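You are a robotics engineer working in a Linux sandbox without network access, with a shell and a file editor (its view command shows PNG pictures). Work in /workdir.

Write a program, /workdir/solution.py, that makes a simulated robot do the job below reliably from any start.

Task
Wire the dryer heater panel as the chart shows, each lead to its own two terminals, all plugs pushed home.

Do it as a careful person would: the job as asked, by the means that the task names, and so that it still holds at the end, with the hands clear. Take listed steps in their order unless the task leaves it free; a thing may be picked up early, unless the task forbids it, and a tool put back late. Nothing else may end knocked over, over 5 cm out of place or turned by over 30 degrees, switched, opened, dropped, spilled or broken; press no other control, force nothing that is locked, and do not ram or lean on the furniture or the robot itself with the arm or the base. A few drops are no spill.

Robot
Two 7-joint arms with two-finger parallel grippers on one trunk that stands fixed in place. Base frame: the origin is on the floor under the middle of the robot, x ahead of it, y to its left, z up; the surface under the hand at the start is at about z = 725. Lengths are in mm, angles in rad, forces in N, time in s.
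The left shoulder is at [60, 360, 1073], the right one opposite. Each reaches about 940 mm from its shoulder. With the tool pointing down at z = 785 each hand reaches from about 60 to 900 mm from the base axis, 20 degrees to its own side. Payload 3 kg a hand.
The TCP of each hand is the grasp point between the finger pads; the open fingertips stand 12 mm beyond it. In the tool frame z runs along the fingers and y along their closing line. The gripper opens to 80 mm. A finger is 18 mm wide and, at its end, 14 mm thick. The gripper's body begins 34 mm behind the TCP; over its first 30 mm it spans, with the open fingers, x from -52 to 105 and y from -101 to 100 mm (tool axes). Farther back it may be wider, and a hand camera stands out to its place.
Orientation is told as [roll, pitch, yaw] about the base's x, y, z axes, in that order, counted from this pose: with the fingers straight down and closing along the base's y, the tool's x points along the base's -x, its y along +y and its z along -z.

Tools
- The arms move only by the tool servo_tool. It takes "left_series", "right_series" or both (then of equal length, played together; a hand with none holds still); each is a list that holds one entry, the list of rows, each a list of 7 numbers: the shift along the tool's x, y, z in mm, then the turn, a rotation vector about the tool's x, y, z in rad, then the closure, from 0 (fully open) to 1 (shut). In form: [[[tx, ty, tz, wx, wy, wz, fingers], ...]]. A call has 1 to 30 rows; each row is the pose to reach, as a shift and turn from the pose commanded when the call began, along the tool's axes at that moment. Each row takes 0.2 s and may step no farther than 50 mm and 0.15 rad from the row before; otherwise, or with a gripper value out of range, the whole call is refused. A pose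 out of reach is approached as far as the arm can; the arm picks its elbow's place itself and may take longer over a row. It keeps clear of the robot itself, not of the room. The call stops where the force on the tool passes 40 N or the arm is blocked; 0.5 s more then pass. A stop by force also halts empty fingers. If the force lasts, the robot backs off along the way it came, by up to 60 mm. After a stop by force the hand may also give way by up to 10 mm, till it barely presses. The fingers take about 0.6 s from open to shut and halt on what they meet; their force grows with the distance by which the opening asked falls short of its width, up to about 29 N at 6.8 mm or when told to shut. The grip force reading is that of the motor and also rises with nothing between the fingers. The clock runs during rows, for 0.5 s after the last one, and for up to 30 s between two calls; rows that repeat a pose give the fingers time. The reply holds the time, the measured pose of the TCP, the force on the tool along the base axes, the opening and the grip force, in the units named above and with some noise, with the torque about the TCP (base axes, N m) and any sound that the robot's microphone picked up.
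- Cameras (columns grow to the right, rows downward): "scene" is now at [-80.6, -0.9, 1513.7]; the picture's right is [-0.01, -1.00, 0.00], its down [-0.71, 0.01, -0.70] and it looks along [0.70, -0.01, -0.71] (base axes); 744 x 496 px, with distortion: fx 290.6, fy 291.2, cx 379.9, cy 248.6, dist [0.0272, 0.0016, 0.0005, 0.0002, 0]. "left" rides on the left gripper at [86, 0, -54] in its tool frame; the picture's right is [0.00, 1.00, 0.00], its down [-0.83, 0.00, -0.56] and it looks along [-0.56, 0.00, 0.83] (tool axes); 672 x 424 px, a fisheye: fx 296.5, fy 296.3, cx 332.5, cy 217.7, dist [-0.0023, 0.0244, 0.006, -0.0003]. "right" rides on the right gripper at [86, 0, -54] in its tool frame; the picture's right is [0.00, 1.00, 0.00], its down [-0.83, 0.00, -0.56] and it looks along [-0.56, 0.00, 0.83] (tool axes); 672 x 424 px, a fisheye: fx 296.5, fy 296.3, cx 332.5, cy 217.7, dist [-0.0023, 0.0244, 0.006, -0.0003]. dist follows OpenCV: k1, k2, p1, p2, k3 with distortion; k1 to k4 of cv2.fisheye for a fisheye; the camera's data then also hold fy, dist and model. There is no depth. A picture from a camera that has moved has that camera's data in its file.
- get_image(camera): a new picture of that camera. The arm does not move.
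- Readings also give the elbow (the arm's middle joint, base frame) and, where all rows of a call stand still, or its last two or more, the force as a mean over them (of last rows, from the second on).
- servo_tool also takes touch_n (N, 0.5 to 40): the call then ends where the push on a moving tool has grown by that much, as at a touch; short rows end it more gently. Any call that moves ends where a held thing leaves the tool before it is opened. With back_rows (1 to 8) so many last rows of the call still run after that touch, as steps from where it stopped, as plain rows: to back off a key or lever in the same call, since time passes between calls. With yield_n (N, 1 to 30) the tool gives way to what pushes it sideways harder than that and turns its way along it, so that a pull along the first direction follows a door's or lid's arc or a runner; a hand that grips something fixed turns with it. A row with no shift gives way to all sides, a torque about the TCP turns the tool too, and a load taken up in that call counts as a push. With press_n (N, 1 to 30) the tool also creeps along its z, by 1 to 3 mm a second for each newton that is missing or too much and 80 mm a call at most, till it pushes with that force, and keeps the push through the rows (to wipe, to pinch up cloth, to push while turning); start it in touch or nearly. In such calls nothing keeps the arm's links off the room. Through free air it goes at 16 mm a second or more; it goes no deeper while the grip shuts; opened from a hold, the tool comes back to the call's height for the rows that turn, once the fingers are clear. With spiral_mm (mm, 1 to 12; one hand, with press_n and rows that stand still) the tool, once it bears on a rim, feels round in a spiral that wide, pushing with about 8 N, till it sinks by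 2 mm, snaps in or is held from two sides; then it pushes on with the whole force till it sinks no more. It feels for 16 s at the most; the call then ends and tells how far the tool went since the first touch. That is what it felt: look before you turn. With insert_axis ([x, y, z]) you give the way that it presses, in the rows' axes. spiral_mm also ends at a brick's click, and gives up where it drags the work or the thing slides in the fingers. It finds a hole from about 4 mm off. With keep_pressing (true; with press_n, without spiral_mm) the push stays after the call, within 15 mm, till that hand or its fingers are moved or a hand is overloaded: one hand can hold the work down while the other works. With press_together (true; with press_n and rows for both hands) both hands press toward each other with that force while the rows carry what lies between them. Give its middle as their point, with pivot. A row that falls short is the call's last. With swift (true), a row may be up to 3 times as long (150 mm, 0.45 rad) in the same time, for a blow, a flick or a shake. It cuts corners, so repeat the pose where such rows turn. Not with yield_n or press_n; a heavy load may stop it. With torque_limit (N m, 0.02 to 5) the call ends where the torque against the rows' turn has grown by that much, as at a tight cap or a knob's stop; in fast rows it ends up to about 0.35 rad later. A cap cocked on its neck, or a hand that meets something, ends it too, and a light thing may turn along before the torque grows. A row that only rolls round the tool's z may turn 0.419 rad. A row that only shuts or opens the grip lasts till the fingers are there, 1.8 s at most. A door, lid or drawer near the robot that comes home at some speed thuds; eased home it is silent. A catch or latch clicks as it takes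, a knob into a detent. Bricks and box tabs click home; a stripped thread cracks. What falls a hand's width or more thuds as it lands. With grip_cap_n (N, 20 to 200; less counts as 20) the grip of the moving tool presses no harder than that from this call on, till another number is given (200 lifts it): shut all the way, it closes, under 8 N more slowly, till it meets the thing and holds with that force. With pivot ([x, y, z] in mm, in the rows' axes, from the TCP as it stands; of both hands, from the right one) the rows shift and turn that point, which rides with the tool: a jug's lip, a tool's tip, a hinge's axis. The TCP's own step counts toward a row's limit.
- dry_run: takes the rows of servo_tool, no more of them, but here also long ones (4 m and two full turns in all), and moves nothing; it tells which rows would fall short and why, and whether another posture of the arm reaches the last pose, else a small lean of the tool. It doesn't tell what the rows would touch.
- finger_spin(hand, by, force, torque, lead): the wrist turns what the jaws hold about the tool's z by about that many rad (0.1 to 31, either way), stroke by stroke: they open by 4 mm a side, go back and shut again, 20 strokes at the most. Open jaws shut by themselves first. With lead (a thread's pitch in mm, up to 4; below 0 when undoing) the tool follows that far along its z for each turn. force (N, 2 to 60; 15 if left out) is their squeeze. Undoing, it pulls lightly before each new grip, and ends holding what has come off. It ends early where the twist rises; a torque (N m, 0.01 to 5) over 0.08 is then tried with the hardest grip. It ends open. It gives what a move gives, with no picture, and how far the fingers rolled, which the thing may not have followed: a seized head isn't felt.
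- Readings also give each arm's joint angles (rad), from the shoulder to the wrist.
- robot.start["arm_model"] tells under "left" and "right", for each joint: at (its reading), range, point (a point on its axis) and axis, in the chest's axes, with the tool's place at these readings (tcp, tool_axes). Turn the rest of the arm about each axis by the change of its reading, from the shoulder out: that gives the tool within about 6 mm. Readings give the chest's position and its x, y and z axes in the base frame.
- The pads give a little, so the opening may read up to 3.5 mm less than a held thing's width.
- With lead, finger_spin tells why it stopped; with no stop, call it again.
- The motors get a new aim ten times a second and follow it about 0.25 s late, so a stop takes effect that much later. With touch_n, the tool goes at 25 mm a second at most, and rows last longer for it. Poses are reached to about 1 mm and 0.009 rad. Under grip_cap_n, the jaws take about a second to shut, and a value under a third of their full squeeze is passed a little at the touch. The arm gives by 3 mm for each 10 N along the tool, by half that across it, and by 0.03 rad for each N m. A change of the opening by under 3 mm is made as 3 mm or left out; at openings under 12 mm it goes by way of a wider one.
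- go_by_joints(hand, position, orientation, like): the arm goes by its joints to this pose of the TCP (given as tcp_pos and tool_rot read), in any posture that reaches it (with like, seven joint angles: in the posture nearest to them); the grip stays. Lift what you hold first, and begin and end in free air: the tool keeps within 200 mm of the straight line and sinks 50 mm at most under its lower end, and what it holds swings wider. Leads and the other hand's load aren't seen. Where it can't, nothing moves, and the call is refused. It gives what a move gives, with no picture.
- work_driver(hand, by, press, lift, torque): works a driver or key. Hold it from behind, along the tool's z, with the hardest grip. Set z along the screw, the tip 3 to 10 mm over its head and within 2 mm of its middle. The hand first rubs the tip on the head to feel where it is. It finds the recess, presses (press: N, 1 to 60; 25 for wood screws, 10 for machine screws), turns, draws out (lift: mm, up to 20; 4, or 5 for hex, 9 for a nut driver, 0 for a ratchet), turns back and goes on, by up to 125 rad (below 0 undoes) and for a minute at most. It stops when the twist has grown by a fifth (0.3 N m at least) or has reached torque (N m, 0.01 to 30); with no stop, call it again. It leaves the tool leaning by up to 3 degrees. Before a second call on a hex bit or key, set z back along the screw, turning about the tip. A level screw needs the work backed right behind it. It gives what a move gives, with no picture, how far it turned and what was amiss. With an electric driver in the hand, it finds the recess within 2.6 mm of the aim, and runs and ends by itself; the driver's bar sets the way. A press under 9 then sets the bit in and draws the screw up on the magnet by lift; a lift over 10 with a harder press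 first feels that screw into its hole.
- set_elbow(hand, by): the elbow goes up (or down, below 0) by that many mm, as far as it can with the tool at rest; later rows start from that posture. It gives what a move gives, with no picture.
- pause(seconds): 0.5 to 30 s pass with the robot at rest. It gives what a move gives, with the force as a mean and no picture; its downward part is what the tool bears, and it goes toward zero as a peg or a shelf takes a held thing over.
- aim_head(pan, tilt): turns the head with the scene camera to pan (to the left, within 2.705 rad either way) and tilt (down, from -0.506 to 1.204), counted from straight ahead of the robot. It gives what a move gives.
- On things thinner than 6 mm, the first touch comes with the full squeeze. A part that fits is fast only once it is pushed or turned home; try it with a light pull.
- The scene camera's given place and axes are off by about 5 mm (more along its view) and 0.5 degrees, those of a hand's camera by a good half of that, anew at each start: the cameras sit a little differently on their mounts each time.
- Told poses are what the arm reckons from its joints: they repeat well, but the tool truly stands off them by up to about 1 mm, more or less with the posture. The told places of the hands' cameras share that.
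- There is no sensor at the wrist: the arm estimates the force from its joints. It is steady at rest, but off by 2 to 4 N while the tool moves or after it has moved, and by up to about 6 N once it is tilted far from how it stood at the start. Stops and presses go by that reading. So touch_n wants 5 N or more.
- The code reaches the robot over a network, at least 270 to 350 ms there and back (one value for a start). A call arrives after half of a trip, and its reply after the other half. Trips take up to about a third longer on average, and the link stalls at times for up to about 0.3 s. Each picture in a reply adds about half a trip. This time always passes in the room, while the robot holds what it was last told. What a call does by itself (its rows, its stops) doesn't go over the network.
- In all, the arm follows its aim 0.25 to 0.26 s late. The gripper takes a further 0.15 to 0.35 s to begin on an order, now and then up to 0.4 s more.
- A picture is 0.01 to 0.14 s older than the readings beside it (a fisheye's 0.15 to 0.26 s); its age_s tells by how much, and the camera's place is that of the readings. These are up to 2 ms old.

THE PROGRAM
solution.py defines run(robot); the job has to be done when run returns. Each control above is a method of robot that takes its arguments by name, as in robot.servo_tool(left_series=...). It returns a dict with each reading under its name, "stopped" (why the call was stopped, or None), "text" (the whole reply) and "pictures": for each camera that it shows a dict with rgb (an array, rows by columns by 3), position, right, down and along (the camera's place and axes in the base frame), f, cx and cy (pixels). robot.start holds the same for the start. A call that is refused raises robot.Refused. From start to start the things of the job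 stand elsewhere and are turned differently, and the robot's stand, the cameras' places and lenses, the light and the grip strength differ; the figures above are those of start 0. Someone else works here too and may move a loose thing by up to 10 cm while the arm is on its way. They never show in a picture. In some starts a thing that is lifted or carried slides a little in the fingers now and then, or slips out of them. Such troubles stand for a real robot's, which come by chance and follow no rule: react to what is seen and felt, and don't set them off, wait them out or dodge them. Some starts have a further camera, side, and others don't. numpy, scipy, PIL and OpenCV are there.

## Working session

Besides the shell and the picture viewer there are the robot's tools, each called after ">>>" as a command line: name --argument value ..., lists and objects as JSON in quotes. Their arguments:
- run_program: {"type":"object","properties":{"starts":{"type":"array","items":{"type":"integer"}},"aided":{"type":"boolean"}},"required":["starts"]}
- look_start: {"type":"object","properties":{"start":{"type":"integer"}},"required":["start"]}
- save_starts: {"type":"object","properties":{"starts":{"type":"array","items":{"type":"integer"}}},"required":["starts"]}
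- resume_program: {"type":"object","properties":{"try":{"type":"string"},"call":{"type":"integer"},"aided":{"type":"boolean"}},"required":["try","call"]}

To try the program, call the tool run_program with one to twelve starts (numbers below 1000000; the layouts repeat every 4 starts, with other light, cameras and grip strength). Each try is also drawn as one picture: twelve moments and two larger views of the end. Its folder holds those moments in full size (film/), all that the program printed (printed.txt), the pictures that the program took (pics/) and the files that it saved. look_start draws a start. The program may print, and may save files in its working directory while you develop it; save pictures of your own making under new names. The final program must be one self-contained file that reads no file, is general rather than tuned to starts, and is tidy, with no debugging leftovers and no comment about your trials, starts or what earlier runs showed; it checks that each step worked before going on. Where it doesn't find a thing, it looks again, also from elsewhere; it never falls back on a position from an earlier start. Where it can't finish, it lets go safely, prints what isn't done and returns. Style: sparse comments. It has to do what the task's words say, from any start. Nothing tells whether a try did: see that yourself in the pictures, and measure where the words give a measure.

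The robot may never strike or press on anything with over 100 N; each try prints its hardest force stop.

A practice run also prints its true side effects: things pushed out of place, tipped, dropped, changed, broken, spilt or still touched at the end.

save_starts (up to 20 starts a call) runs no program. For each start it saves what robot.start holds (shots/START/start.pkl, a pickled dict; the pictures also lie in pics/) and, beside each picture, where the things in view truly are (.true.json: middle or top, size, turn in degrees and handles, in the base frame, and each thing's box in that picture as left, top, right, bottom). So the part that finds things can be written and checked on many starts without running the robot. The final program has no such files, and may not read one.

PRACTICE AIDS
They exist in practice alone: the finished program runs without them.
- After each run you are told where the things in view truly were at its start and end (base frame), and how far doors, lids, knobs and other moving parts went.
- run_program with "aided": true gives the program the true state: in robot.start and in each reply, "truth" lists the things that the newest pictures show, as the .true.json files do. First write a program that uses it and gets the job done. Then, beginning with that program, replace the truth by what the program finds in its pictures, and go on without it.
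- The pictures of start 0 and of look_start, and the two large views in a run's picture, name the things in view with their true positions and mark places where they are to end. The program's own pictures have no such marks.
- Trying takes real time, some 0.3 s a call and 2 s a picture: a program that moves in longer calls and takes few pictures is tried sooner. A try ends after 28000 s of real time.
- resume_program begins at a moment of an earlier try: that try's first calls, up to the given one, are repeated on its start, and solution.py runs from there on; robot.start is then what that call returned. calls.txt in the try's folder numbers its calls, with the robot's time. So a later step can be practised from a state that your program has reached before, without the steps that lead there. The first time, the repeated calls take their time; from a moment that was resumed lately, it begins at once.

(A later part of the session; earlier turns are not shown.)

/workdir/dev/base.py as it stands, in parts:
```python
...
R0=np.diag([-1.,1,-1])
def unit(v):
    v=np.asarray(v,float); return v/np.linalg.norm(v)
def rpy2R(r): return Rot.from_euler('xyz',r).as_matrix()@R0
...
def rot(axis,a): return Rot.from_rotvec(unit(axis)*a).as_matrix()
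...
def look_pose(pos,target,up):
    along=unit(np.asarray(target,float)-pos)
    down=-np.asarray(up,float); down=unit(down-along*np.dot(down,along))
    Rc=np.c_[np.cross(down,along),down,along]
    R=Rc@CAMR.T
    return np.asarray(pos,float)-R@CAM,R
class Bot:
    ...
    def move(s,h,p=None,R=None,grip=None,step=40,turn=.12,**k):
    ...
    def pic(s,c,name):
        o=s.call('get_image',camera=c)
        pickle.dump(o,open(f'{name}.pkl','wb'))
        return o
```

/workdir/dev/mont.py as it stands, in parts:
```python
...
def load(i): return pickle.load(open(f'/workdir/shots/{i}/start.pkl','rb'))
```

>>> run_program --starts '[0]' --aided true

```text
start 0: the program ran to its end; ended at 29 s after 22 calls; force stops 0; side effects: none; picture: runs/003_start0/film.png
truly, at the start (base frame, mm): red lead middle [766.0, -244.0, 728.0]; red plug middle [640.0, -283.0, 730.0], turned -173.0 degrees; red plug middle [882.0, -177.0, 730.0], turned -150.0 degrees; orange lead middle [742.0, 393.0, 728.0]; orange plug middle [609.0, 413.0, 730.0], turned 178.0 degrees; orange plug middle [875.0, 374.0, 730.0], turned 164.0 degrees; yellow lead middle [787.0, 302.0, 728.0]; yellow plug middle [652.0, 296.0, 730.0], turned -171.0 degrees; yellow plug middle [921.0, 309.0, 730.0], turned 176.0 degrees; blue lead middle [694.0, 272.0, 728.0]; blue plug middle [559.0, 267.0, 730.0], turned -170.0 degrees; blue plug middle [828.0, 278.0, 730.0], turned 177.0 degrees; purple lead middle [790.0, -241.0, 729.0]; purple plug middle [658.0, -212.0, 730.0], turned 160.0 degrees; purple plug middle [923.0, -261.0, 730.0], turned -174.0 degrees; white lead middle [792.0, -363.0, 728.0]
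truly, at the end (base frame, mm): red lead middle [766.0, -244.0, 728.0]; red plug middle [640.0, -283.0, 730.0], turned -173.0 degrees; red plug middle [882.0, -177.0, 730.0], turned -150.0 degrees; orange lead middle [742.0, 393.0, 728.0]; orange plug middle [609.0, 413.0, 730.0], turned 178.0 degrees; orange plug middle [875.0, 374.0, 730.0], turned 164.0 degrees; yellow lead middle [787.0, 302.0, 728.0]; yellow plug middle [652.0, 296.0, 730.0], turned -171.0 degrees; yellow plug middle [921.0, 309.0, 730.0], turned 176.0 degrees; blue lead middle [694.0, 272.0, 728.0]; blue plug middle [559.0, 267.0, 730.0], turned -170.0 degrees; blue plug middle [828.0, 278.0, 730.0], turned 177.0 degrees; purple lead middle [790.0, -241.0, 729.0]; purple plug middle [658.0, -212.0, 730.0], turned 160.0 degrees; purple plug middle [923.0, -261.0, 730.0], turned -174.0 degrees; white lead middle [792.0, -363.0, 728.0]
e: [0.8, -0.4, -0.2]
right_wrist_torque: [0.03, 0.17, -0.06]
right_finger_gap: 80.0
right_gripper_force: 0.1
right_joint angles: [0.225, -0.051, 0.079, 2.368, 0.005, 0.824, 0.3]
right_elbow: [123.0, -338.9, 1392.9]
left joints allow a turn about the tool's z of: [4.363, -2.094]
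chest position: [-0.0, -0.2, 1073.2]
chest axes: [[1.0, 0.0001, 0.0], [-0.0001, 1.0, 0.0002], [0.0, -0.0002, 1.0]]
head pan, tilt: [-0.01, 0.796]
== pic 1.1 ['left'] 
 taken
['stopped', 'text', 'taken', 'truth', 'pictures']
== tilt 4.8 [] 
 t: 12.2
left_tcp_pos: [759.8, 19.8, 865.8]
left_tool_rot: [-0.005, 0.154, 0.0]
left_contact_force: [-2.7, -1.3, -1.4]
left_wrist_torque: [0.14, -0.32, -0.1]
left_finger_gap: 80.0
left_gripper_force: 0.0
left_joint angles: [0.412, 1.293, 0.08, 0.487, -0.007, 1.499, 0.44]
left_elbow: [355.9, 223.1, 1081.1]
left hand out of reach, approached as far as the arm can: row 2 (row 2: the arm is stretched; short by 4.0 mm and 0.052 rad)
right_tcp_pos: [529.3, -212.2, 985.4]
right_tool_rot: [0.0, 0.0, 0.0]
right_contact_force: [-0.3, -0.2, 0.1]
right_wrist_torque: [0.06, 0.05, 0.06]
right_finger_gap: 80.0
right_gripper_force: 0.0
right_joint angles: [0.225, -0.051, 0.08, 2.368, 0.005, 0.824, 0.3]
right_elbow: [123.0, -338.9, 1392.9]
left joints allow a turn about the tool's z of: [4.189, -1.571]
chest position: [-0.1, 0.1, 1073.2]
chest axes: [[1.0, 0.0001, 0.0001], [-0.0001, 1.0, -0.0001], [-0.0001, 0.0001, 1.0]]
head pan, tilt: [-0.01, 0.796]
[600.          32.8155875  930.55191063] [ 3.14159265  0.85490523 -1.57079633]
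refused it found no way there; nothing moved
== end 11.6 [] 
 t: 28.0
left_tcp_pos: [600.1, 298.8, 1000.1]
left_tool_rot: [0.0, -0.001, 0.0]
left_contact_force: [-2.1, 0.5, -1.3]
left_mean force: [-2.15, 0.53, -1.23]
left_wrist_torque: [0.02, -0.21, -0.02]
left_finger_gap: 80.0
left_gripper_force: 0.1
left_joint angles: [0.058, 0.068, 0.058, 2.178, -0.005, 0.894, 0.117]
left_elbow: [163.2, 348.9, 1383.0]
right_tcp_pos: [600.2, -120.2, 950.5]
right_tool_rot: [0.0, 0.0, -1.569]
right_contact_force: [-1.6, 1.1, -0.7]
right_mean force: [-1.61, 1.04, -0.7]
right_wrist_torque: [-0.07, -0.04, -0.06]
right_finger_gap: 79.6
right_gripper_force: 0.1
right_joint angles: [0.469, 0.271, -0.054, 2.042, 0.019, 0.831, 1.972]
right_elbow: [207.9, -290.0, 1356.0]
right joints allow a turn about the tool's z of: [0.175, -6.283]
chest position: [-0.0, -0.0, 1073.2]
chest axes: [[1.0, 0.0, 0.0], [0.0, 1.0, 0.0], [0.0, 0.0, 1.0]]
head pan, tilt: [-0.01, 0.796]
```

```bash
cd /workdir; ls runs/003_start0 runs/003_start0/*/; cat runs/003_start0/calls.txt | head -30; cat > dev/show.py <<'E'
import sys,pickle,numpy as np,cv2
def im(f):
    if f.endswith('.png'): return cv2.imread(f)
    o=pickle.load(open(f,'rb')); return list(o['pictures'].values())[0]['rgb'][:,:,::-1]
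def grid(ims,n,out='/workdir/dev/a.png',s=1):
    H=max(i.shape[0] for i in ims); W=max(i.shape[1] for i in ims)
    ims=[np.pad(i,((0,H-i.shape[0]),(0,W-i.shape[1]),(0,0))) for i in ims]
    while len(ims)%n: ims.append(ims[0]*0)
    g=np.vstack([np.hstack(ims[k:k+n]) for k in range(0,len(ims),n)])
    if s!=1: g=cv2.resize(g,None,fx=s,fy=s,interpolation=cv2.INTER_CUBIC if s>1 else cv2.INTER_AREA)
    cv2.imwrite(out,g)
if __name__=='__main__':
    grid([im(f) for f in sys.argv[3:]],int(sys.argv[1]),s=float(sys.argv[2]))
E
cd runs/003_start0; python3 ../../dev/show.py 2 1.3 a1.pkl a2.pkl a3.pkl s0.pkl
```

```text
runs/003_start0:
a0.pkl
a1.pkl
a2.pkl
a3.pkl
a4.pkl
calls.txt
film
film.png
g0.pkl
g1.pkl
g2.pkl
g3.pkl
pics
printed.txt
s0.pkl
solution.py

runs/003_start0/film/:
00_0s.png
01_6s.png
02_6s.png
03_12s.png
04_12s.png
05_18s.png
06_18s.png
07_26s.png
08_26s.png
09_29s.png
10_29s.png
11_29s.png

runs/003_start0/pics/:
000_left.json
000_left.png
000_right.json
000_right.png
000_scene.json
000_scene.png
002_left.json
002_left.png
004_left.json
004_left.png
008_left.json
008_left.png
010_left.json
010_left.png
013_left.json
013_left.png
018_left.json
018_left.png
020_left.json
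020_left.png
023_left.json
023_left.png
025_left.json
025_left.png
026_scene.json
026_scene.png
1 1.6 s servo_tool
2 2.0 s get_image
3 3.8 s servo_tool
4 4.2 s get_image
5 6.0 s servo_tool
6 8.1 s servo_tool
7 8.5 s get_image
8 10.3 s servo_tool
9 10.7 s get_image
10 12.2 s servo_tool
11 12.8 s get_image
12 16.8 s servo_tool
13 18.4 s servo_tool
14 19.2 s get_image
15 21.4 s servo_tool
16 21.7 s get_image
17 25.8 s servo_tool
18 26.2 s get_image
19 28.0 s servo_tool
20 28.4 s get_image
21 28.9 s get_image
```

View /workdir/dev/a.png

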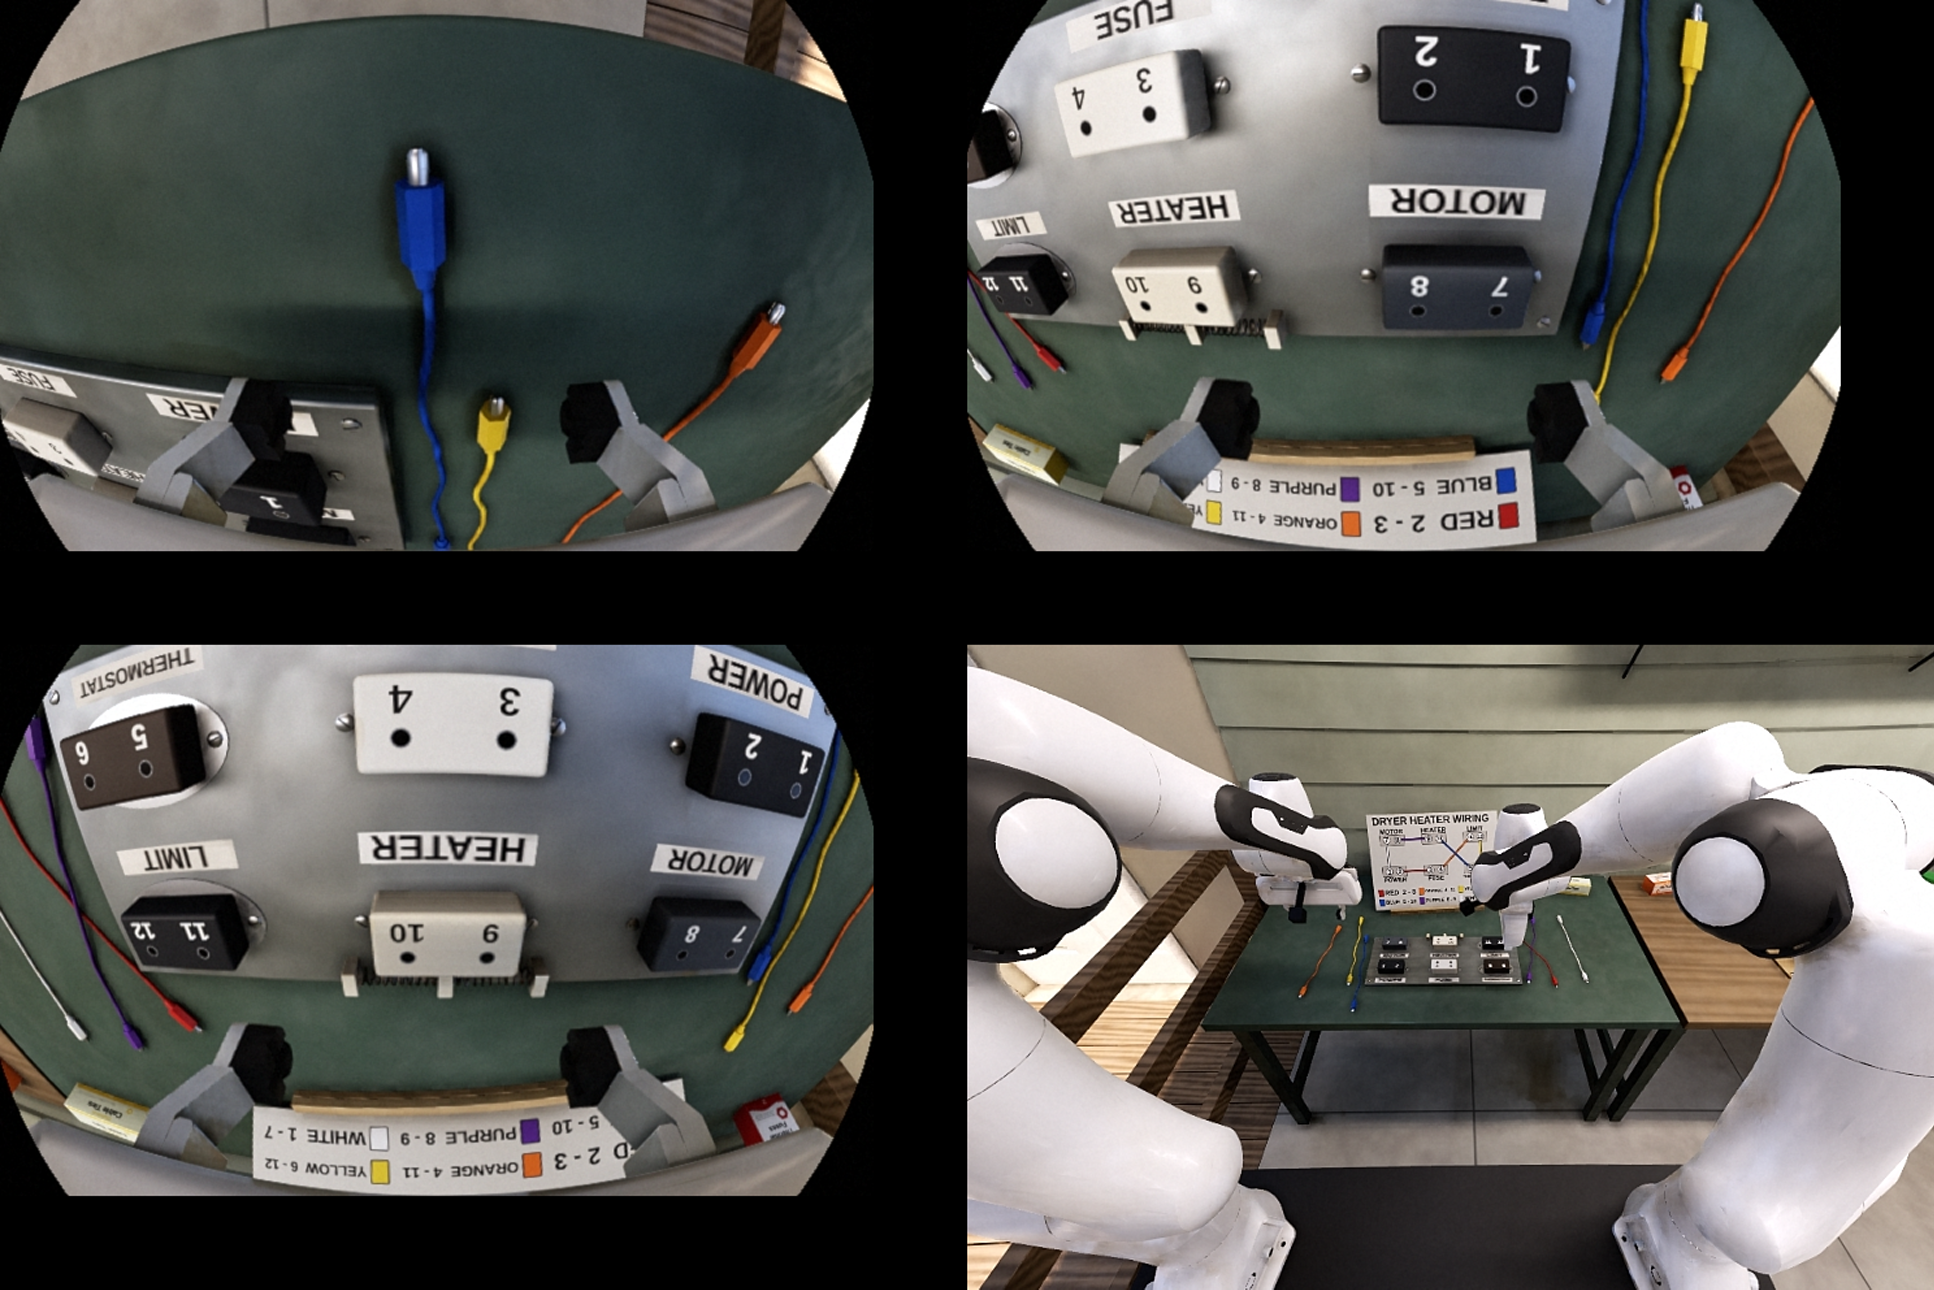

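```bash
cd /workdir; cat > dev/kin.py <<'E'
def skew(a): return np.array([[0,-a[2],a[1]],[a[2],0,-a[0]],[-a[1],a[0],0]])
class Arm:
    def __init__(s,start,hand):
        m=start['arm_model'][hand]; C=np.array(start['chest axes']).T; c=np.array(start['chest position'])
        s.at=np.array(m['at']); s.lo,s.hi=np.array(m['range']).T
        s.pt=np.array(m['point'])@C.T+c; s.ax=np.array([unit(a) for a in m['axis']])@C.T
        s.tcp=C@np.array(m['tcp'])+c; s.R=Rot.from_matrix(C@np.array(m['tool_axes']).T).as_matrix()
        s.K=[skew(a) for a in s.ax]; s.K2=[k@k for k in s.K]
    def fk(s,q):
        R=np.eye(3); t=np.zeros(3); P=np.zeros((7,3)); A=np.zeros((7,3))
        for i,d in enumerate(q-s.at):
            P[i]=R@s.pt[i]+t; A[i]=R@s.ax[i]
            R=R@(np.eye(3)+np.sin(d)*s.K[i]+(1-np.cos(d))*s.K2[i]); t=P[i]-R@s.pt[i]
        return R@s.tcp+t,R@s.R,P,A
    def ik(s,p,R,q,n=80,margin=.03):
        q=np.array(q,float)
        for it in range(n):
            t,Q,P,A=s.fk(q)
            e=np.r_[(p-t)/300,Rot.from_matrix(R@Q.T).as_rotvec()]
            err=np.linalg.norm(e)
            if err<5e-4: return q
            J=np.r_[np.cross(A,t-P).T/300,A.T]
            e*=min(1,.4/err)
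            free=np.ones(7)
            for k in range(2):
                Jf=J*free
                d=Jf.T@np.linalg.solve(Jf@Jf.T+(1e-4+.02*min(err,1)**2)*np.eye(6),e)
                bad=(q+d>s.hi-margin)&(d>0)|(q+d<s.lo+margin)&(d<0)
                if not bad.any(): break
                free[bad]=0.05
            q=np.clip(q+d,s.lo+margin,s.hi-margin)
        return None
E
cat > dev/t1.py <<'E'
exec(open('/workdir/dev/base.py').read()); exec(open('/workdir/dev/kin.py').read())
st=pickle.load(open('/workdir/shots/0/start.pkl','rb'))
np.set_printoptions(precision=2,suppress=True,linewidth=200)
L=Arm(st,'left'); Rr=Arm(st,'right')
if __name__=='__main__':
    print(L.fk(np.array([0.412, 1.293, 0.08, 0.487, -0.007, 1.499, 0.44]))[:2],rpy2R([-0.005, 0.154, 0.0]))
    print(Rr.fk(np.array([0.469, 0.271, -0.054, 2.042, 0.019, 0.831, 1.972]))[:2])
    print(L.fk(np.zeros(7)));print(Rr.fk(np.zeros(7)))
    for pos,up in [([600,130,960.],[0,0,1]),([600,130,960.],[0,0,-1]),([600,130,960.],[1,0,0]),([600,130,960.],[-1,0,0])]:
        p,R=look_pose(np.array(pos),[600,-120,990],up)
        print(p,R[:,2],L.ik(p,R,L.at,200))
E
python3 dev/t1.py
```

```text
(array([759.91,  19.38, 865.36]), array([[-0.99,  0.  , -0.15],
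       [ 0.  ,  1.  , -0.01],
       [ 0.15, -0.01, -0.99]])) [[-0.99 -0.   -0.15]
 [ 0.    1.   -0.  ]
 [ 0.15 -0.   -0.99]]
(array([ 599.79, -121.11,  949.92]), array([[-0.,  1., -0.],
       [ 1.,  0., -0.],
       [-0., -0., -1.]]))
(array([ -27.74,  360.04, 1980.3 ]), array([[ 1.,  0.,  0.],
       [-0.,  1.,  0.],
       [-0., -0.,  1.]]), array([[  60.07,  359.99, 1073.2 ],
       [  60.07,  359.99, 1073.2 ],
       [  60.07,  359.98, 1389.23],
       [ 142.63,  359.95, 1389.25],
       [  60.2 ,  359.94, 1773.22],
       [  60.2 ,  359.94, 1773.22],
       [ -27.82,  359.96, 1880.3 ]]), array([[ 0.,  0., -1.],
       [ 0.,  1.,  0.],
       [-0.,  0., -1.],
       [ 0.,  1.,  0.],
       [-0.,  0., -1.],
       [ 0.,  1.,  0.],
       [-0., -0., -1.]]))
(array([ -28.12, -360.  , 1980.16]), array([[ 1.,  0., -0.],
       [-0.,  1., -0.],
       [ 0.,  0.,  1.]]), array([[  59.93, -360.01, 1073.2 ],
       [  59.93, -360.01, 1073.2 ],
       [  59.92, -360.02, 1389.21],
       [ 142.41, -360.01, 1389.22],
       [  59.92, -360.01, 1773.21],
       [  59.92, -360.01, 1773.21],
       [ -28.07, -359.99, 1880.16]]), array([[ 0.,  0.,  1.],
       [ 0.,  1.,  0.],
       [-0., -0.,  1.],
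       [ 0.,  1.,  0.],
       [-0., -0.,  1.],
       [ 0.,  1.,  0.],
       [-0., -0.,  1.]]))
[600.    32.82 930.55] [ 0.   -0.75  0.66] [-0.23  1.07  0.51  1.8   1.68  1.82  0.33]
[ 600.     42.54 1011.61] [ 0.   -0.89 -0.46] [-0.09  0.28  0.45  2.08  1.32  0.93 -2.19]
[559.18  37.68 971.08] [ 0.56 -0.82  0.1 ] None
[640.82  37.68 971.08] [-0.56 -0.82  0.1 ] [-0.14  1.01  0.46  1.32  1.06  1.76 -0.71]
```

```bash
cd /workdir; cat > dev/e2.py <<'E'
def run(robot):
    b=Bot(robot); t0=time.time()
    o=b.move('left',[600,300,1000],R0)
    o=b.move('right',[600,-120,950],R0)
    p,R=look_pose(np.array([600,130,960.]),[600,-120,960],[0,0,-1])
    o=b.move('left',p+[0,60,0],R); print(o['text'])
    b.pic('left','g0')
    b.move('right',grip=1); b.pic('left','g1')
    b.move('right',R=rot([0,0,1],-np.pi/2)@R0); b.pic('left','g2')
    b.move('right',grip=0); b.pic('left','g3')
    b.move('right',[600,-20,990],R0,grip=1); b.move('left',p+[0,60,0],R)
    b.move('right',[600,-40,990],R=rot([1,0,0],np.pi/2)@R0,grip=.8); o=b.pic('left','g4'); print(b.last['text'])
    b.move('right',[600,-100,990],R=rot([1,0,0],0)@R0,grip=.8); 
    b.move('right',[600,-100,990],R=rot([0,0,1],np.pi/2)@R0,grip=.85); b.pic('left','g5')
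    print(b.last['text'])
E
cat dev/base.py dev/kin.py dev/e2.py > solution.py
```

```text
(no output)
```

>>> run_program --starts '[0]' --aided true

```text
start 0: the program ran to its end; ended at 34 s after 17 calls; force stops 0; side effects: none; picture: runs/004_start0/film.png
truly, at the start (base frame, mm): red lead middle [766.0, -244.0, 728.0]; red plug middle [640.0, -283.0, 730.0], turned -173.0 degrees; red plug middle [882.0, -177.0, 730.0], turned -150.0 degrees; orange lead middle [742.0, 393.0, 728.0]; orange plug middle [609.0, 413.0, 730.0], turned 178.0 degrees; orange plug middle [875.0, 374.0, 730.0], turned 164.0 degrees; yellow lead middle [787.0, 302.0, 728.0]; yellow plug middle [652.0, 296.0, 730.0], turned -171.0 degrees; yellow plug middle [921.0, 309.0, 730.0], turned 176.0 degrees; blue lead middle [694.0, 272.0, 728.0]; blue plug middle [559.0, 267.0, 730.0], turned -170.0 degrees; blue plug middle [828.0, 278.0, 730.0], turned 177.0 degrees; purple lead middle [790.0, -241.0, 729.0]; purple plug middle [658.0, -212.0, 730.0], turned 160.0 degrees; purple plug middle [923.0, -261.0, 730.0], turned -174.0 degrees; white lead middle [792.0, -363.0, 728.0]
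truly, at the end (base frame, mm): red lead middle [766.0, -244.0, 728.0]; red plug middle [640.0, -283.0, 730.0], turned -173.0 degrees; red plug middle [882.0, -177.0, 730.0], turned -150.0 degrees; orange lead middle [742.0, 393.0, 728.0]; orange plug middle [609.0, 413.0, 730.0], turned 178.0 degrees; orange plug middle [875.0, 374.0, 730.0], turned 164.0 degrees; yellow lead middle [787.0, 302.0, 728.0]; yellow plug middle [652.0, 296.0, 730.0], turned -171.0 degrees; yellow plug middle [921.0, 309.0, 730.0], turned 176.0 degrees; blue lead middle [694.0, 272.0, 728.0]; blue plug middle [559.0, 267.0, 730.0], turned -170.0 degrees; blue plug middle [828.0, 278.0, 730.0], turned 177.0 degrees; purple lead middle [790.0, -241.0, 729.0]; purple plug middle [658.0, -212.0, 730.0], turned 160.0 degrees; purple plug middle [923.0, -261.0, 730.0], turned -174.0 degrees; white lead middle [792.0, -363.0, 728.0]
t: 7.0
left_tcp_pos: [599.1, 96.4, 1000.7]
left_tool_rot: [0.009, -0.978, -1.579]
left_contact_force: [-4.3, 1.5, -0.3]
left_wrist_torque: [-0.12, -0.2, 0.62]
left_finger_gap: 80.0
left_gripper_force: 0.0
left_joint angles: [0.042, 0.218, 0.222, 2.128, 1.223, 0.967, -2.161]
left_elbow: [206.1, 335.9, 1364.0]
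right_tcp_pos: [600.1, -120.3, 950.3]
right_tool_rot: [0.0, 0.0, 0.0]
right_contact_force: [1.5, -0.5, -0.4]
right_wrist_torque: [0.14, 0.04, -0.11]
right_finger_gap: 80.0
right_gripper_force: 0.0
right_joint angles: [0.295, 0.272, 0.127, 2.04, -0.047, 0.831, 0.45]
right_elbow: [214.0, -301.9, 1355.1]
left joints allow a turn about the tool's z of: [1.396, -4.189]
chest position: [-0.1, -0.0, 1073.2]
chest axes: [[1.0, 0.0, 0.0001], [0.0, 1.0, 0.0], [-0.0001, 0.0, 1.0]]
head pan, tilt: [-0.01, 0.796]
t: 25.4
left_tcp_pos: [600.5, 97.0, 1000.7]
left_tool_rot: [-0.005, -0.972, -1.571]
left_contact_force: [-5.4, 1.7, -1.2]
left_wrist_torque: [-0.16, -0.37, 0.62]
left_finger_gap: 80.0
left_gripper_force: 0.1
left_joint angles: [0.042, 0.222, 0.22, 2.121, 1.211, 0.97, -2.149]
left_elbow: [207.0, 336.0, 1364.2]
right_tcp_pos: [600.7, -39.7, 990.7]
right_tool_rot: [1.571, -0.005, 0.0]
right_contact_force: [-1.1, 2.5, -5.6]
right_wrist_torque: [0.54, -0.04, -0.18]
right_finger_gap: 16.0
right_gripper_force: 0.1
right_joint angles: [-0.276, 0.51, 0.557, 2.065, 1.602, 1.232, -0.976]
right_elbow: [279.2, -377.1, 1315.0]
right joints allow a turn about the tool's z of: [2.967, -2.618]
chest position: [-0.0, 0.1, 1073.2]
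chest axes: [[1.0, 0.0, 0.0], [0.0, 1.0, -0.0001], [0.0, 0.0001, 1.0]]
head pan, tilt: [-0.01, 0.796]
t: 33.4
left_tcp_pos: [600.5, 96.9, 1000.7]
left_tool_rot: [-0.005, -0.972, -1.571]
left_contact_force: [-5.1, 0.8, -1.1]
left_wrist_torque: [-0.14, -0.28, 0.59]
left_finger_gap: 80.0
left_gripper_force: 0.0
left_joint angles: [0.042, 0.222, 0.22, 2.121, 1.211, 0.97, -2.149]
left_elbow: [207.0, 336.0, 1364.2]
right_tcp_pos: [599.8, -99.3, 990.1]
right_tool_rot: [-0.004, 0.002, 1.576]
right_contact_force: [0.4, 1.0, 0.0]
right_wrist_torque: [-0.07, -0.01, -0.09]
right_finger_gap: 12.1
right_gripper_force: 0.1
right_joint angles: [0.073, 0.255, 0.398, 1.974, -0.127, 0.934, -1.04]
right_elbow: [210.8, -317.1, 1360.0]
right joints allow a turn about the tool's z of: [3.142, -3.142]
chest position: [-0.0, -0.0, 1073.2]
chest axes: [[1.0, 0.0, 0.0], [0.0, 1.0, 0.0], [0.0, 0.0, 1.0]]
head pan, tilt: [-0.01, 0.796]
```

```bash
cd /workdir/runs/004_start0; python3 ../../dev/show.py 2 1.3 g0.pkl g1.pkl g2.pkl g3.pkl g4.pkl g5.pkl
```

```text
(no output)
```

View /workdir/dev/a.png

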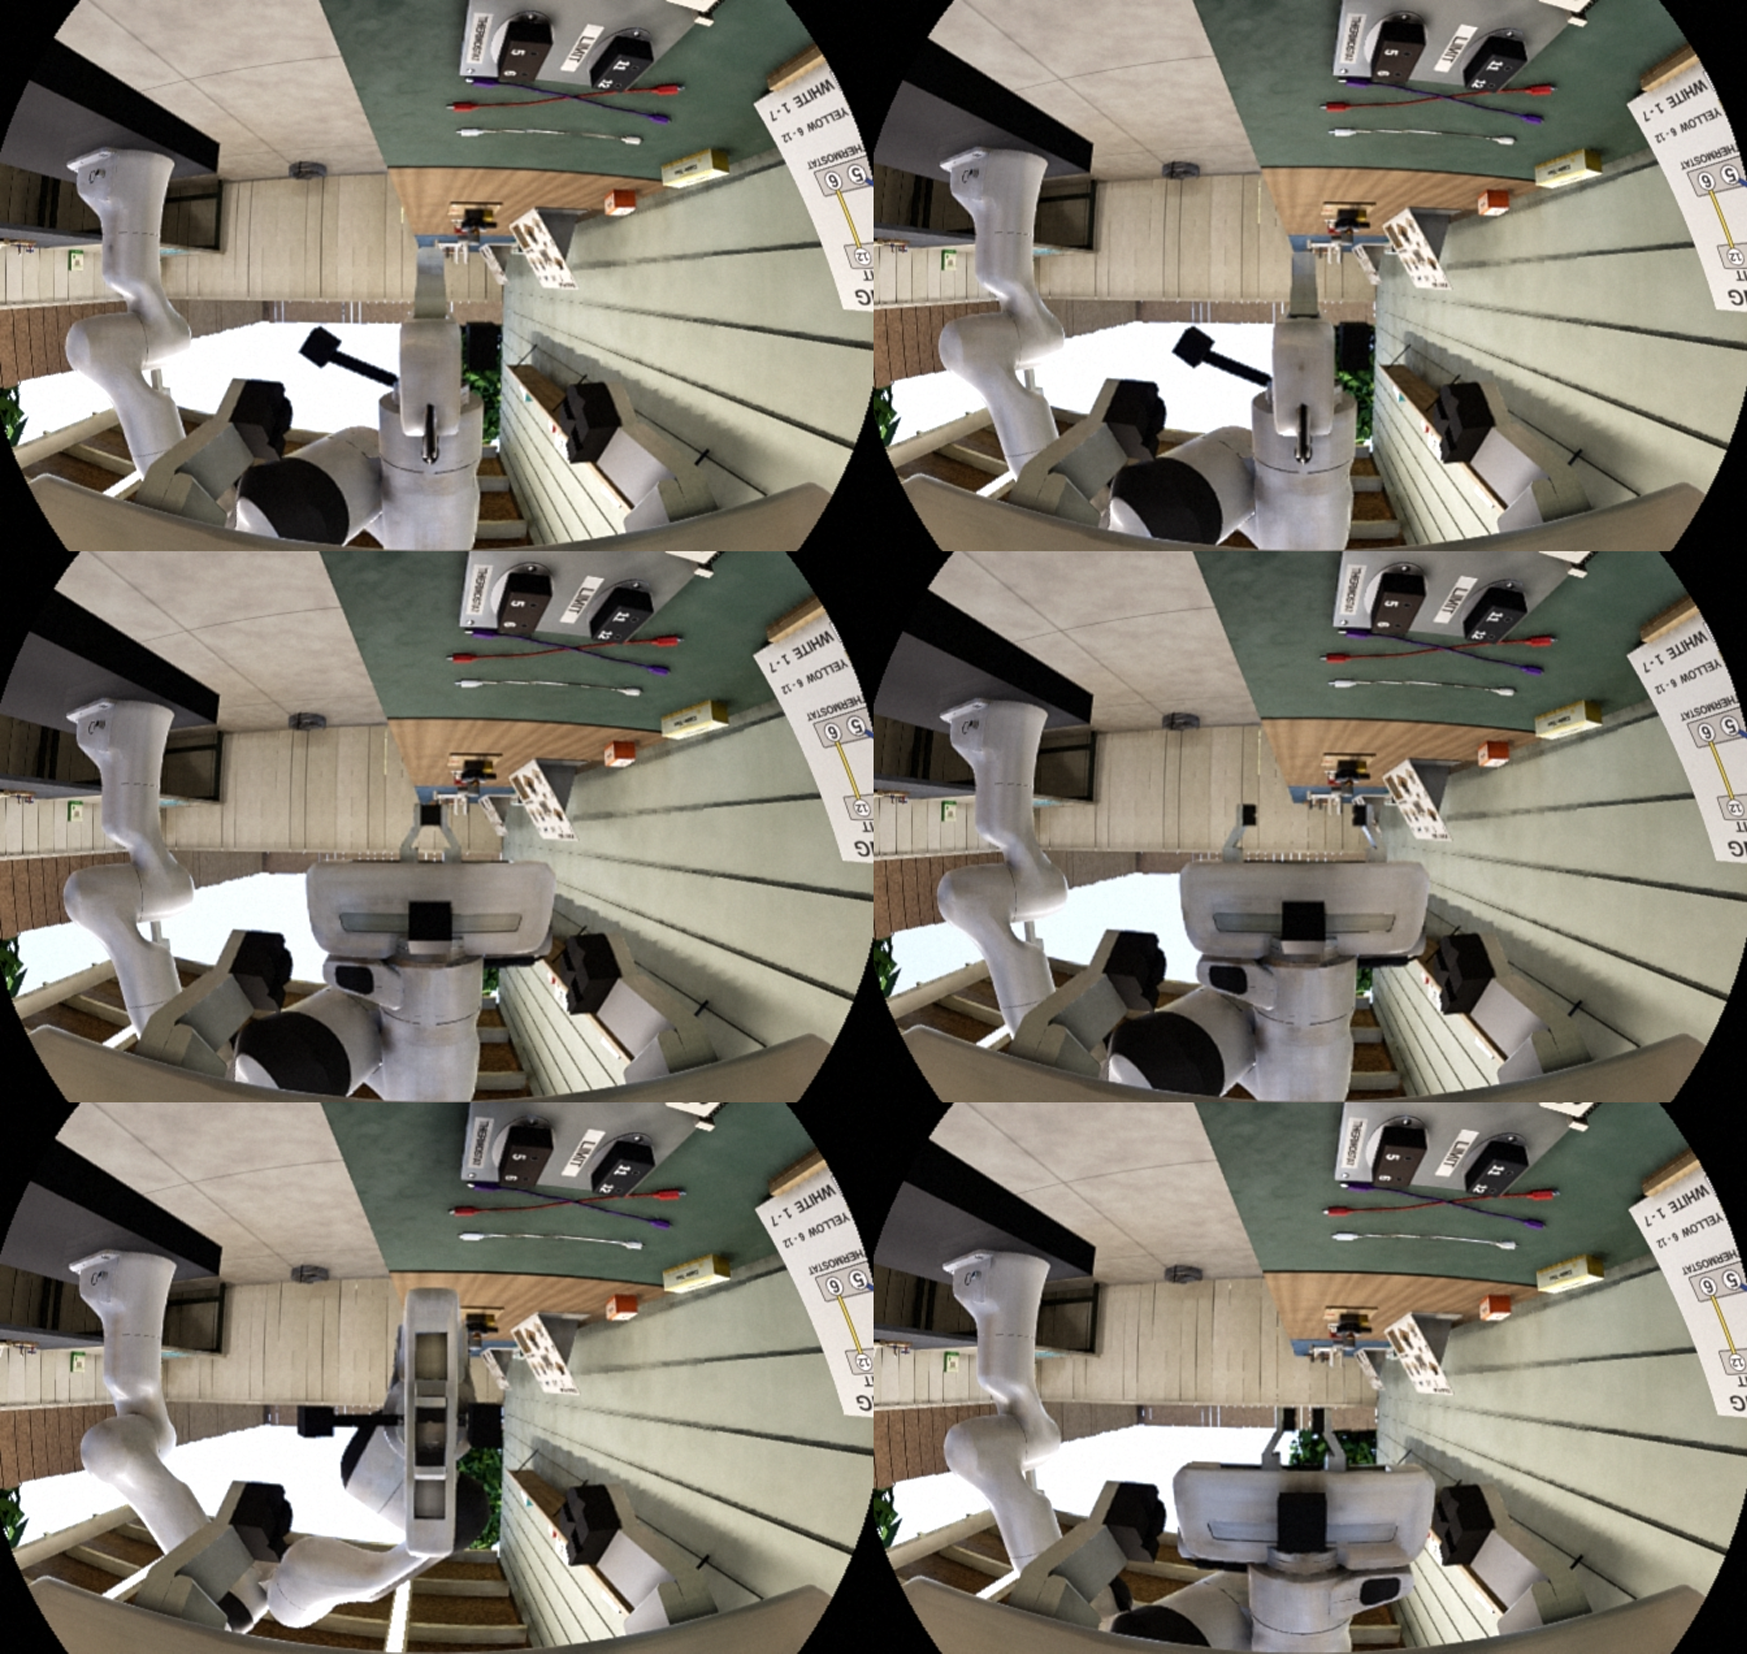

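```bash
cd /workdir; cat > dev/cam.py <<'E'
class Cam:
    def __init__(s,d):
        s.rgb=d['rgb']; s.p=np.array(d['position'],float); s.R=Rot.from_matrix(np.c_[d['right'],d['down'],d['along']]).as_matrix()
        s.f=np.array([d['f'],d.get('fy',d['f'])]); s.c=np.array([d['cx'],d['cy']]); s.k=np.array(d.get('dist',np.zeros(5))); s.fish=d.get('model')=='fisheye'
    def proj(s,P):
        v=(np.asarray(P,float)-s.p)@s.R
        r=np.hypot(v[...,0],v[...,1])+1e-9; k=s.k
        if s.fish:
            t=np.arctan2(r,v[...,2]); t2=t*t; d=t*(1+t2*(k[0]+t2*(k[1]+t2*(k[2]+t2*k[3]))))
        else:
            t=r/v[...,2]; d=t*(1+k[0]*t*t+k[1]*t**4)
        return v[...,:2]*(d/r)[...,None]*s.f+s.c
    def ray(s,uv):
        m=(np.asarray(uv,float)-s.c)/s.f; d=np.linalg.norm(m,axis=-1)+1e-9; t=d.copy(); k=s.k
        for _ in range(12):
            t2=t*t; t=d/(1+t2*(k[0]+t2*(k[1]+t2*(k[2]+t2*k[3]))))
        return np.concatenate([m*(np.sin(t)/d)[...,None],np.cos(t)[...,None]],-1)@s.R.T
    def onz(s,uv,z):
        r=s.ray(uv); return s.p+r*((z-s.p[2])/r[...,2])[...,None]
    def plane(s,o,u,v,w,h):
        g=np.asarray(o,float)+np.arange(w)[None,:,None]*np.asarray(u,float)+np.arange(h)[:,None,None]*np.asarray(v,float)
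        m=s.proj(g).astype(np.float32)
        return cv2.remap(s.rgb,m[...,0],m[...,1],cv2.INTER_CUBIC)
def loadcam(f): return Cam(list(pickle.load(open(f,'rb'))['pictures'].values())[0])
E
cat > dev/env.py <<'E'
import sys; sys.path.insert(0,'/workdir/dev')
for _f in ('base','kin','cam'): exec(open(f'/workdir/dev/{_f}.py').read())
from show import grid
np.set_printoptions(precision=2,suppress=True,linewidth=200)
st=pickle.load(open('/workdir/shots/0/start.pkl','rb'))
ARM={h:Arm(st,h) for h in ('left','right')}
def gridded(im,x0,y0,sx,sy,step):
    im=np.ascontiguousarray(im[:,:,::-1]); h,w=im.shape[:2]; o=im.copy()
    for x in np.arange(-2000,2000,step):
        c=int(round((x-x0)/sx))
        if 0<=c<w: cv2.line(o,(c,0),(c,h),(0,255,0),1); cv2.putText(im,str(x),(c+2,12),0,.4,(0,0,255),1); cv2.putText(o,str(x),(c+2,12),0,.4,(0,0,255),1)
        c=int(round((x-y0)/sy))
        if 0<=c<h: cv2.line(o,(0,c),(w,c),(0,255,0),1); cv2.putText(im,str(x),(2,c-2),0,.4,(0,0,255),1); cv2.putText(o,str(x),(2,c-2),0,.4,(0,0,255),1)
    return cv2.addWeighted(im,.7,o,.3,0)
E
python3 - <<'E'
exec(open('/workdir/dev/env.py').read())
c=loadcam('runs/004_start0/g1.pkl')
T=np.array([600.1,-120.3,950.3]); s=.25
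a=c.plane(T+R0@[-80,10,-160],R0@[s,0,0],R0@[0,0,s],800,760)
a=(255*(a/255.)**.6).astype(np.uint8)
c=loadcam('runs/004_start0/g5.pkl'); R=rpy2R([0,0,1.576]); T=np.array([599.8,-99.3,990.1])
b=c.plane(T+R@[0,-110,-160],R@[0,s,0],R@[0,0,s],880,760)
b=(255*(b/255.)**.6).astype(np.uint8)
grid([gridded(a,-80,-160,s,s,20),gridded(b,-110,-160,s,s,20)],2)
E
```

```text
(no output)
```

View /workdir/dev/a.png

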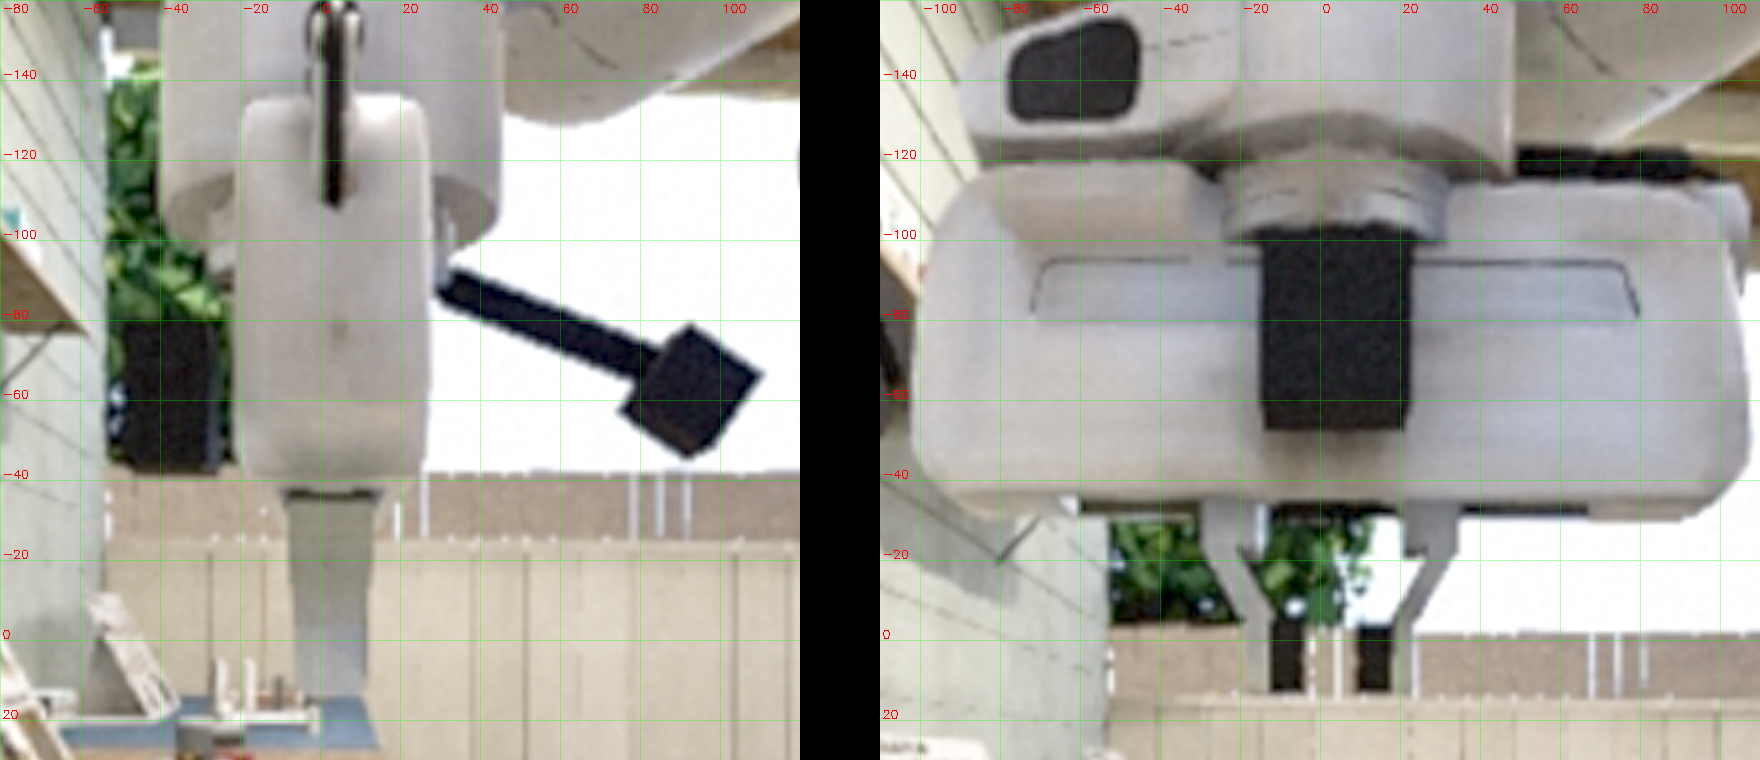

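```bash
cd /workdir; python3 - <<'E'
exec(open('/workdir/dev/env.py').read())
from scipy.optimize import least_squares
c2=loadcam('runs/003_start0/a2.pkl'); c3=loadcam('runs/003_start0/a3.pkl'); c4=loadcam('runs/003_start0/a4.pkl');c0=loadcam('runs/003_start0/a0.pkl')
def tri(cs,uvs):
    A=0;b=0
    for c,u in zip(cs,uvs):
        r=c.ray(u); M=np.eye(3)-np.outer(r,r); A=A+M; b=b+M@c.p
    return np.linalg.solve(A,b)
f=lambda x,y:np.array([x,y])/1.3
g=lambda x,y:np.array([x-874+0,y])/1.3
S=lambda p,ox,oy:(np.array(p)-[ox,oy]+.5)/(1906/1344*744/744)
k=967/744
pts={1:((1527,96),(796,791)),2:((1425,90),(745,777)),3:((1149,114),(507,740)),4:((1086,128),(401,738)),7:((1496,311),(729,956)),8:((1418,310),(682,954)),9:((1201,307),(488,958)),10:((1145,304),(408,957)),11:((1028,301),(203,953)),12:((1001,298),(152,951))}
for n,(a,b) in pts.items():
    print(n,tri([c2,c3],[(np.array(a)-[967,0])/k,(np.array(b)-[0,645])/k]))
s=.4
ims=[gridded(c.plane([880,270,z],[0,-s,0],[-s,0,0],1200,620),270,880,-s,-s,50) for c,z in((c3,757),(c3,731))]
grid(ims,1)
c1=loadcam('runs/003_start0/a1.pkl'); s=.1
cv2.imwrite('dev/b.png',gridded(c1.plane([530,250,730.5],[s,0,0],[0,s,0],1000,350),530,250,s,s,10))
E
```

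```text
1 [688.51 196.35 763.38]
2 [688.35 158.8  762.89]
3 [688.05  47.   761.52]
4 [688.09   8.71 760.63]
7 [789.5  196.4  761.95]
8 [787.97 158.36 761.43]
9 [787.37  46.7  761.74]
10 [787.15   8.51 760.84]
11 [ 788.13 -104.57  759.62]
12 [ 789.21 -145.23  756.88]
```

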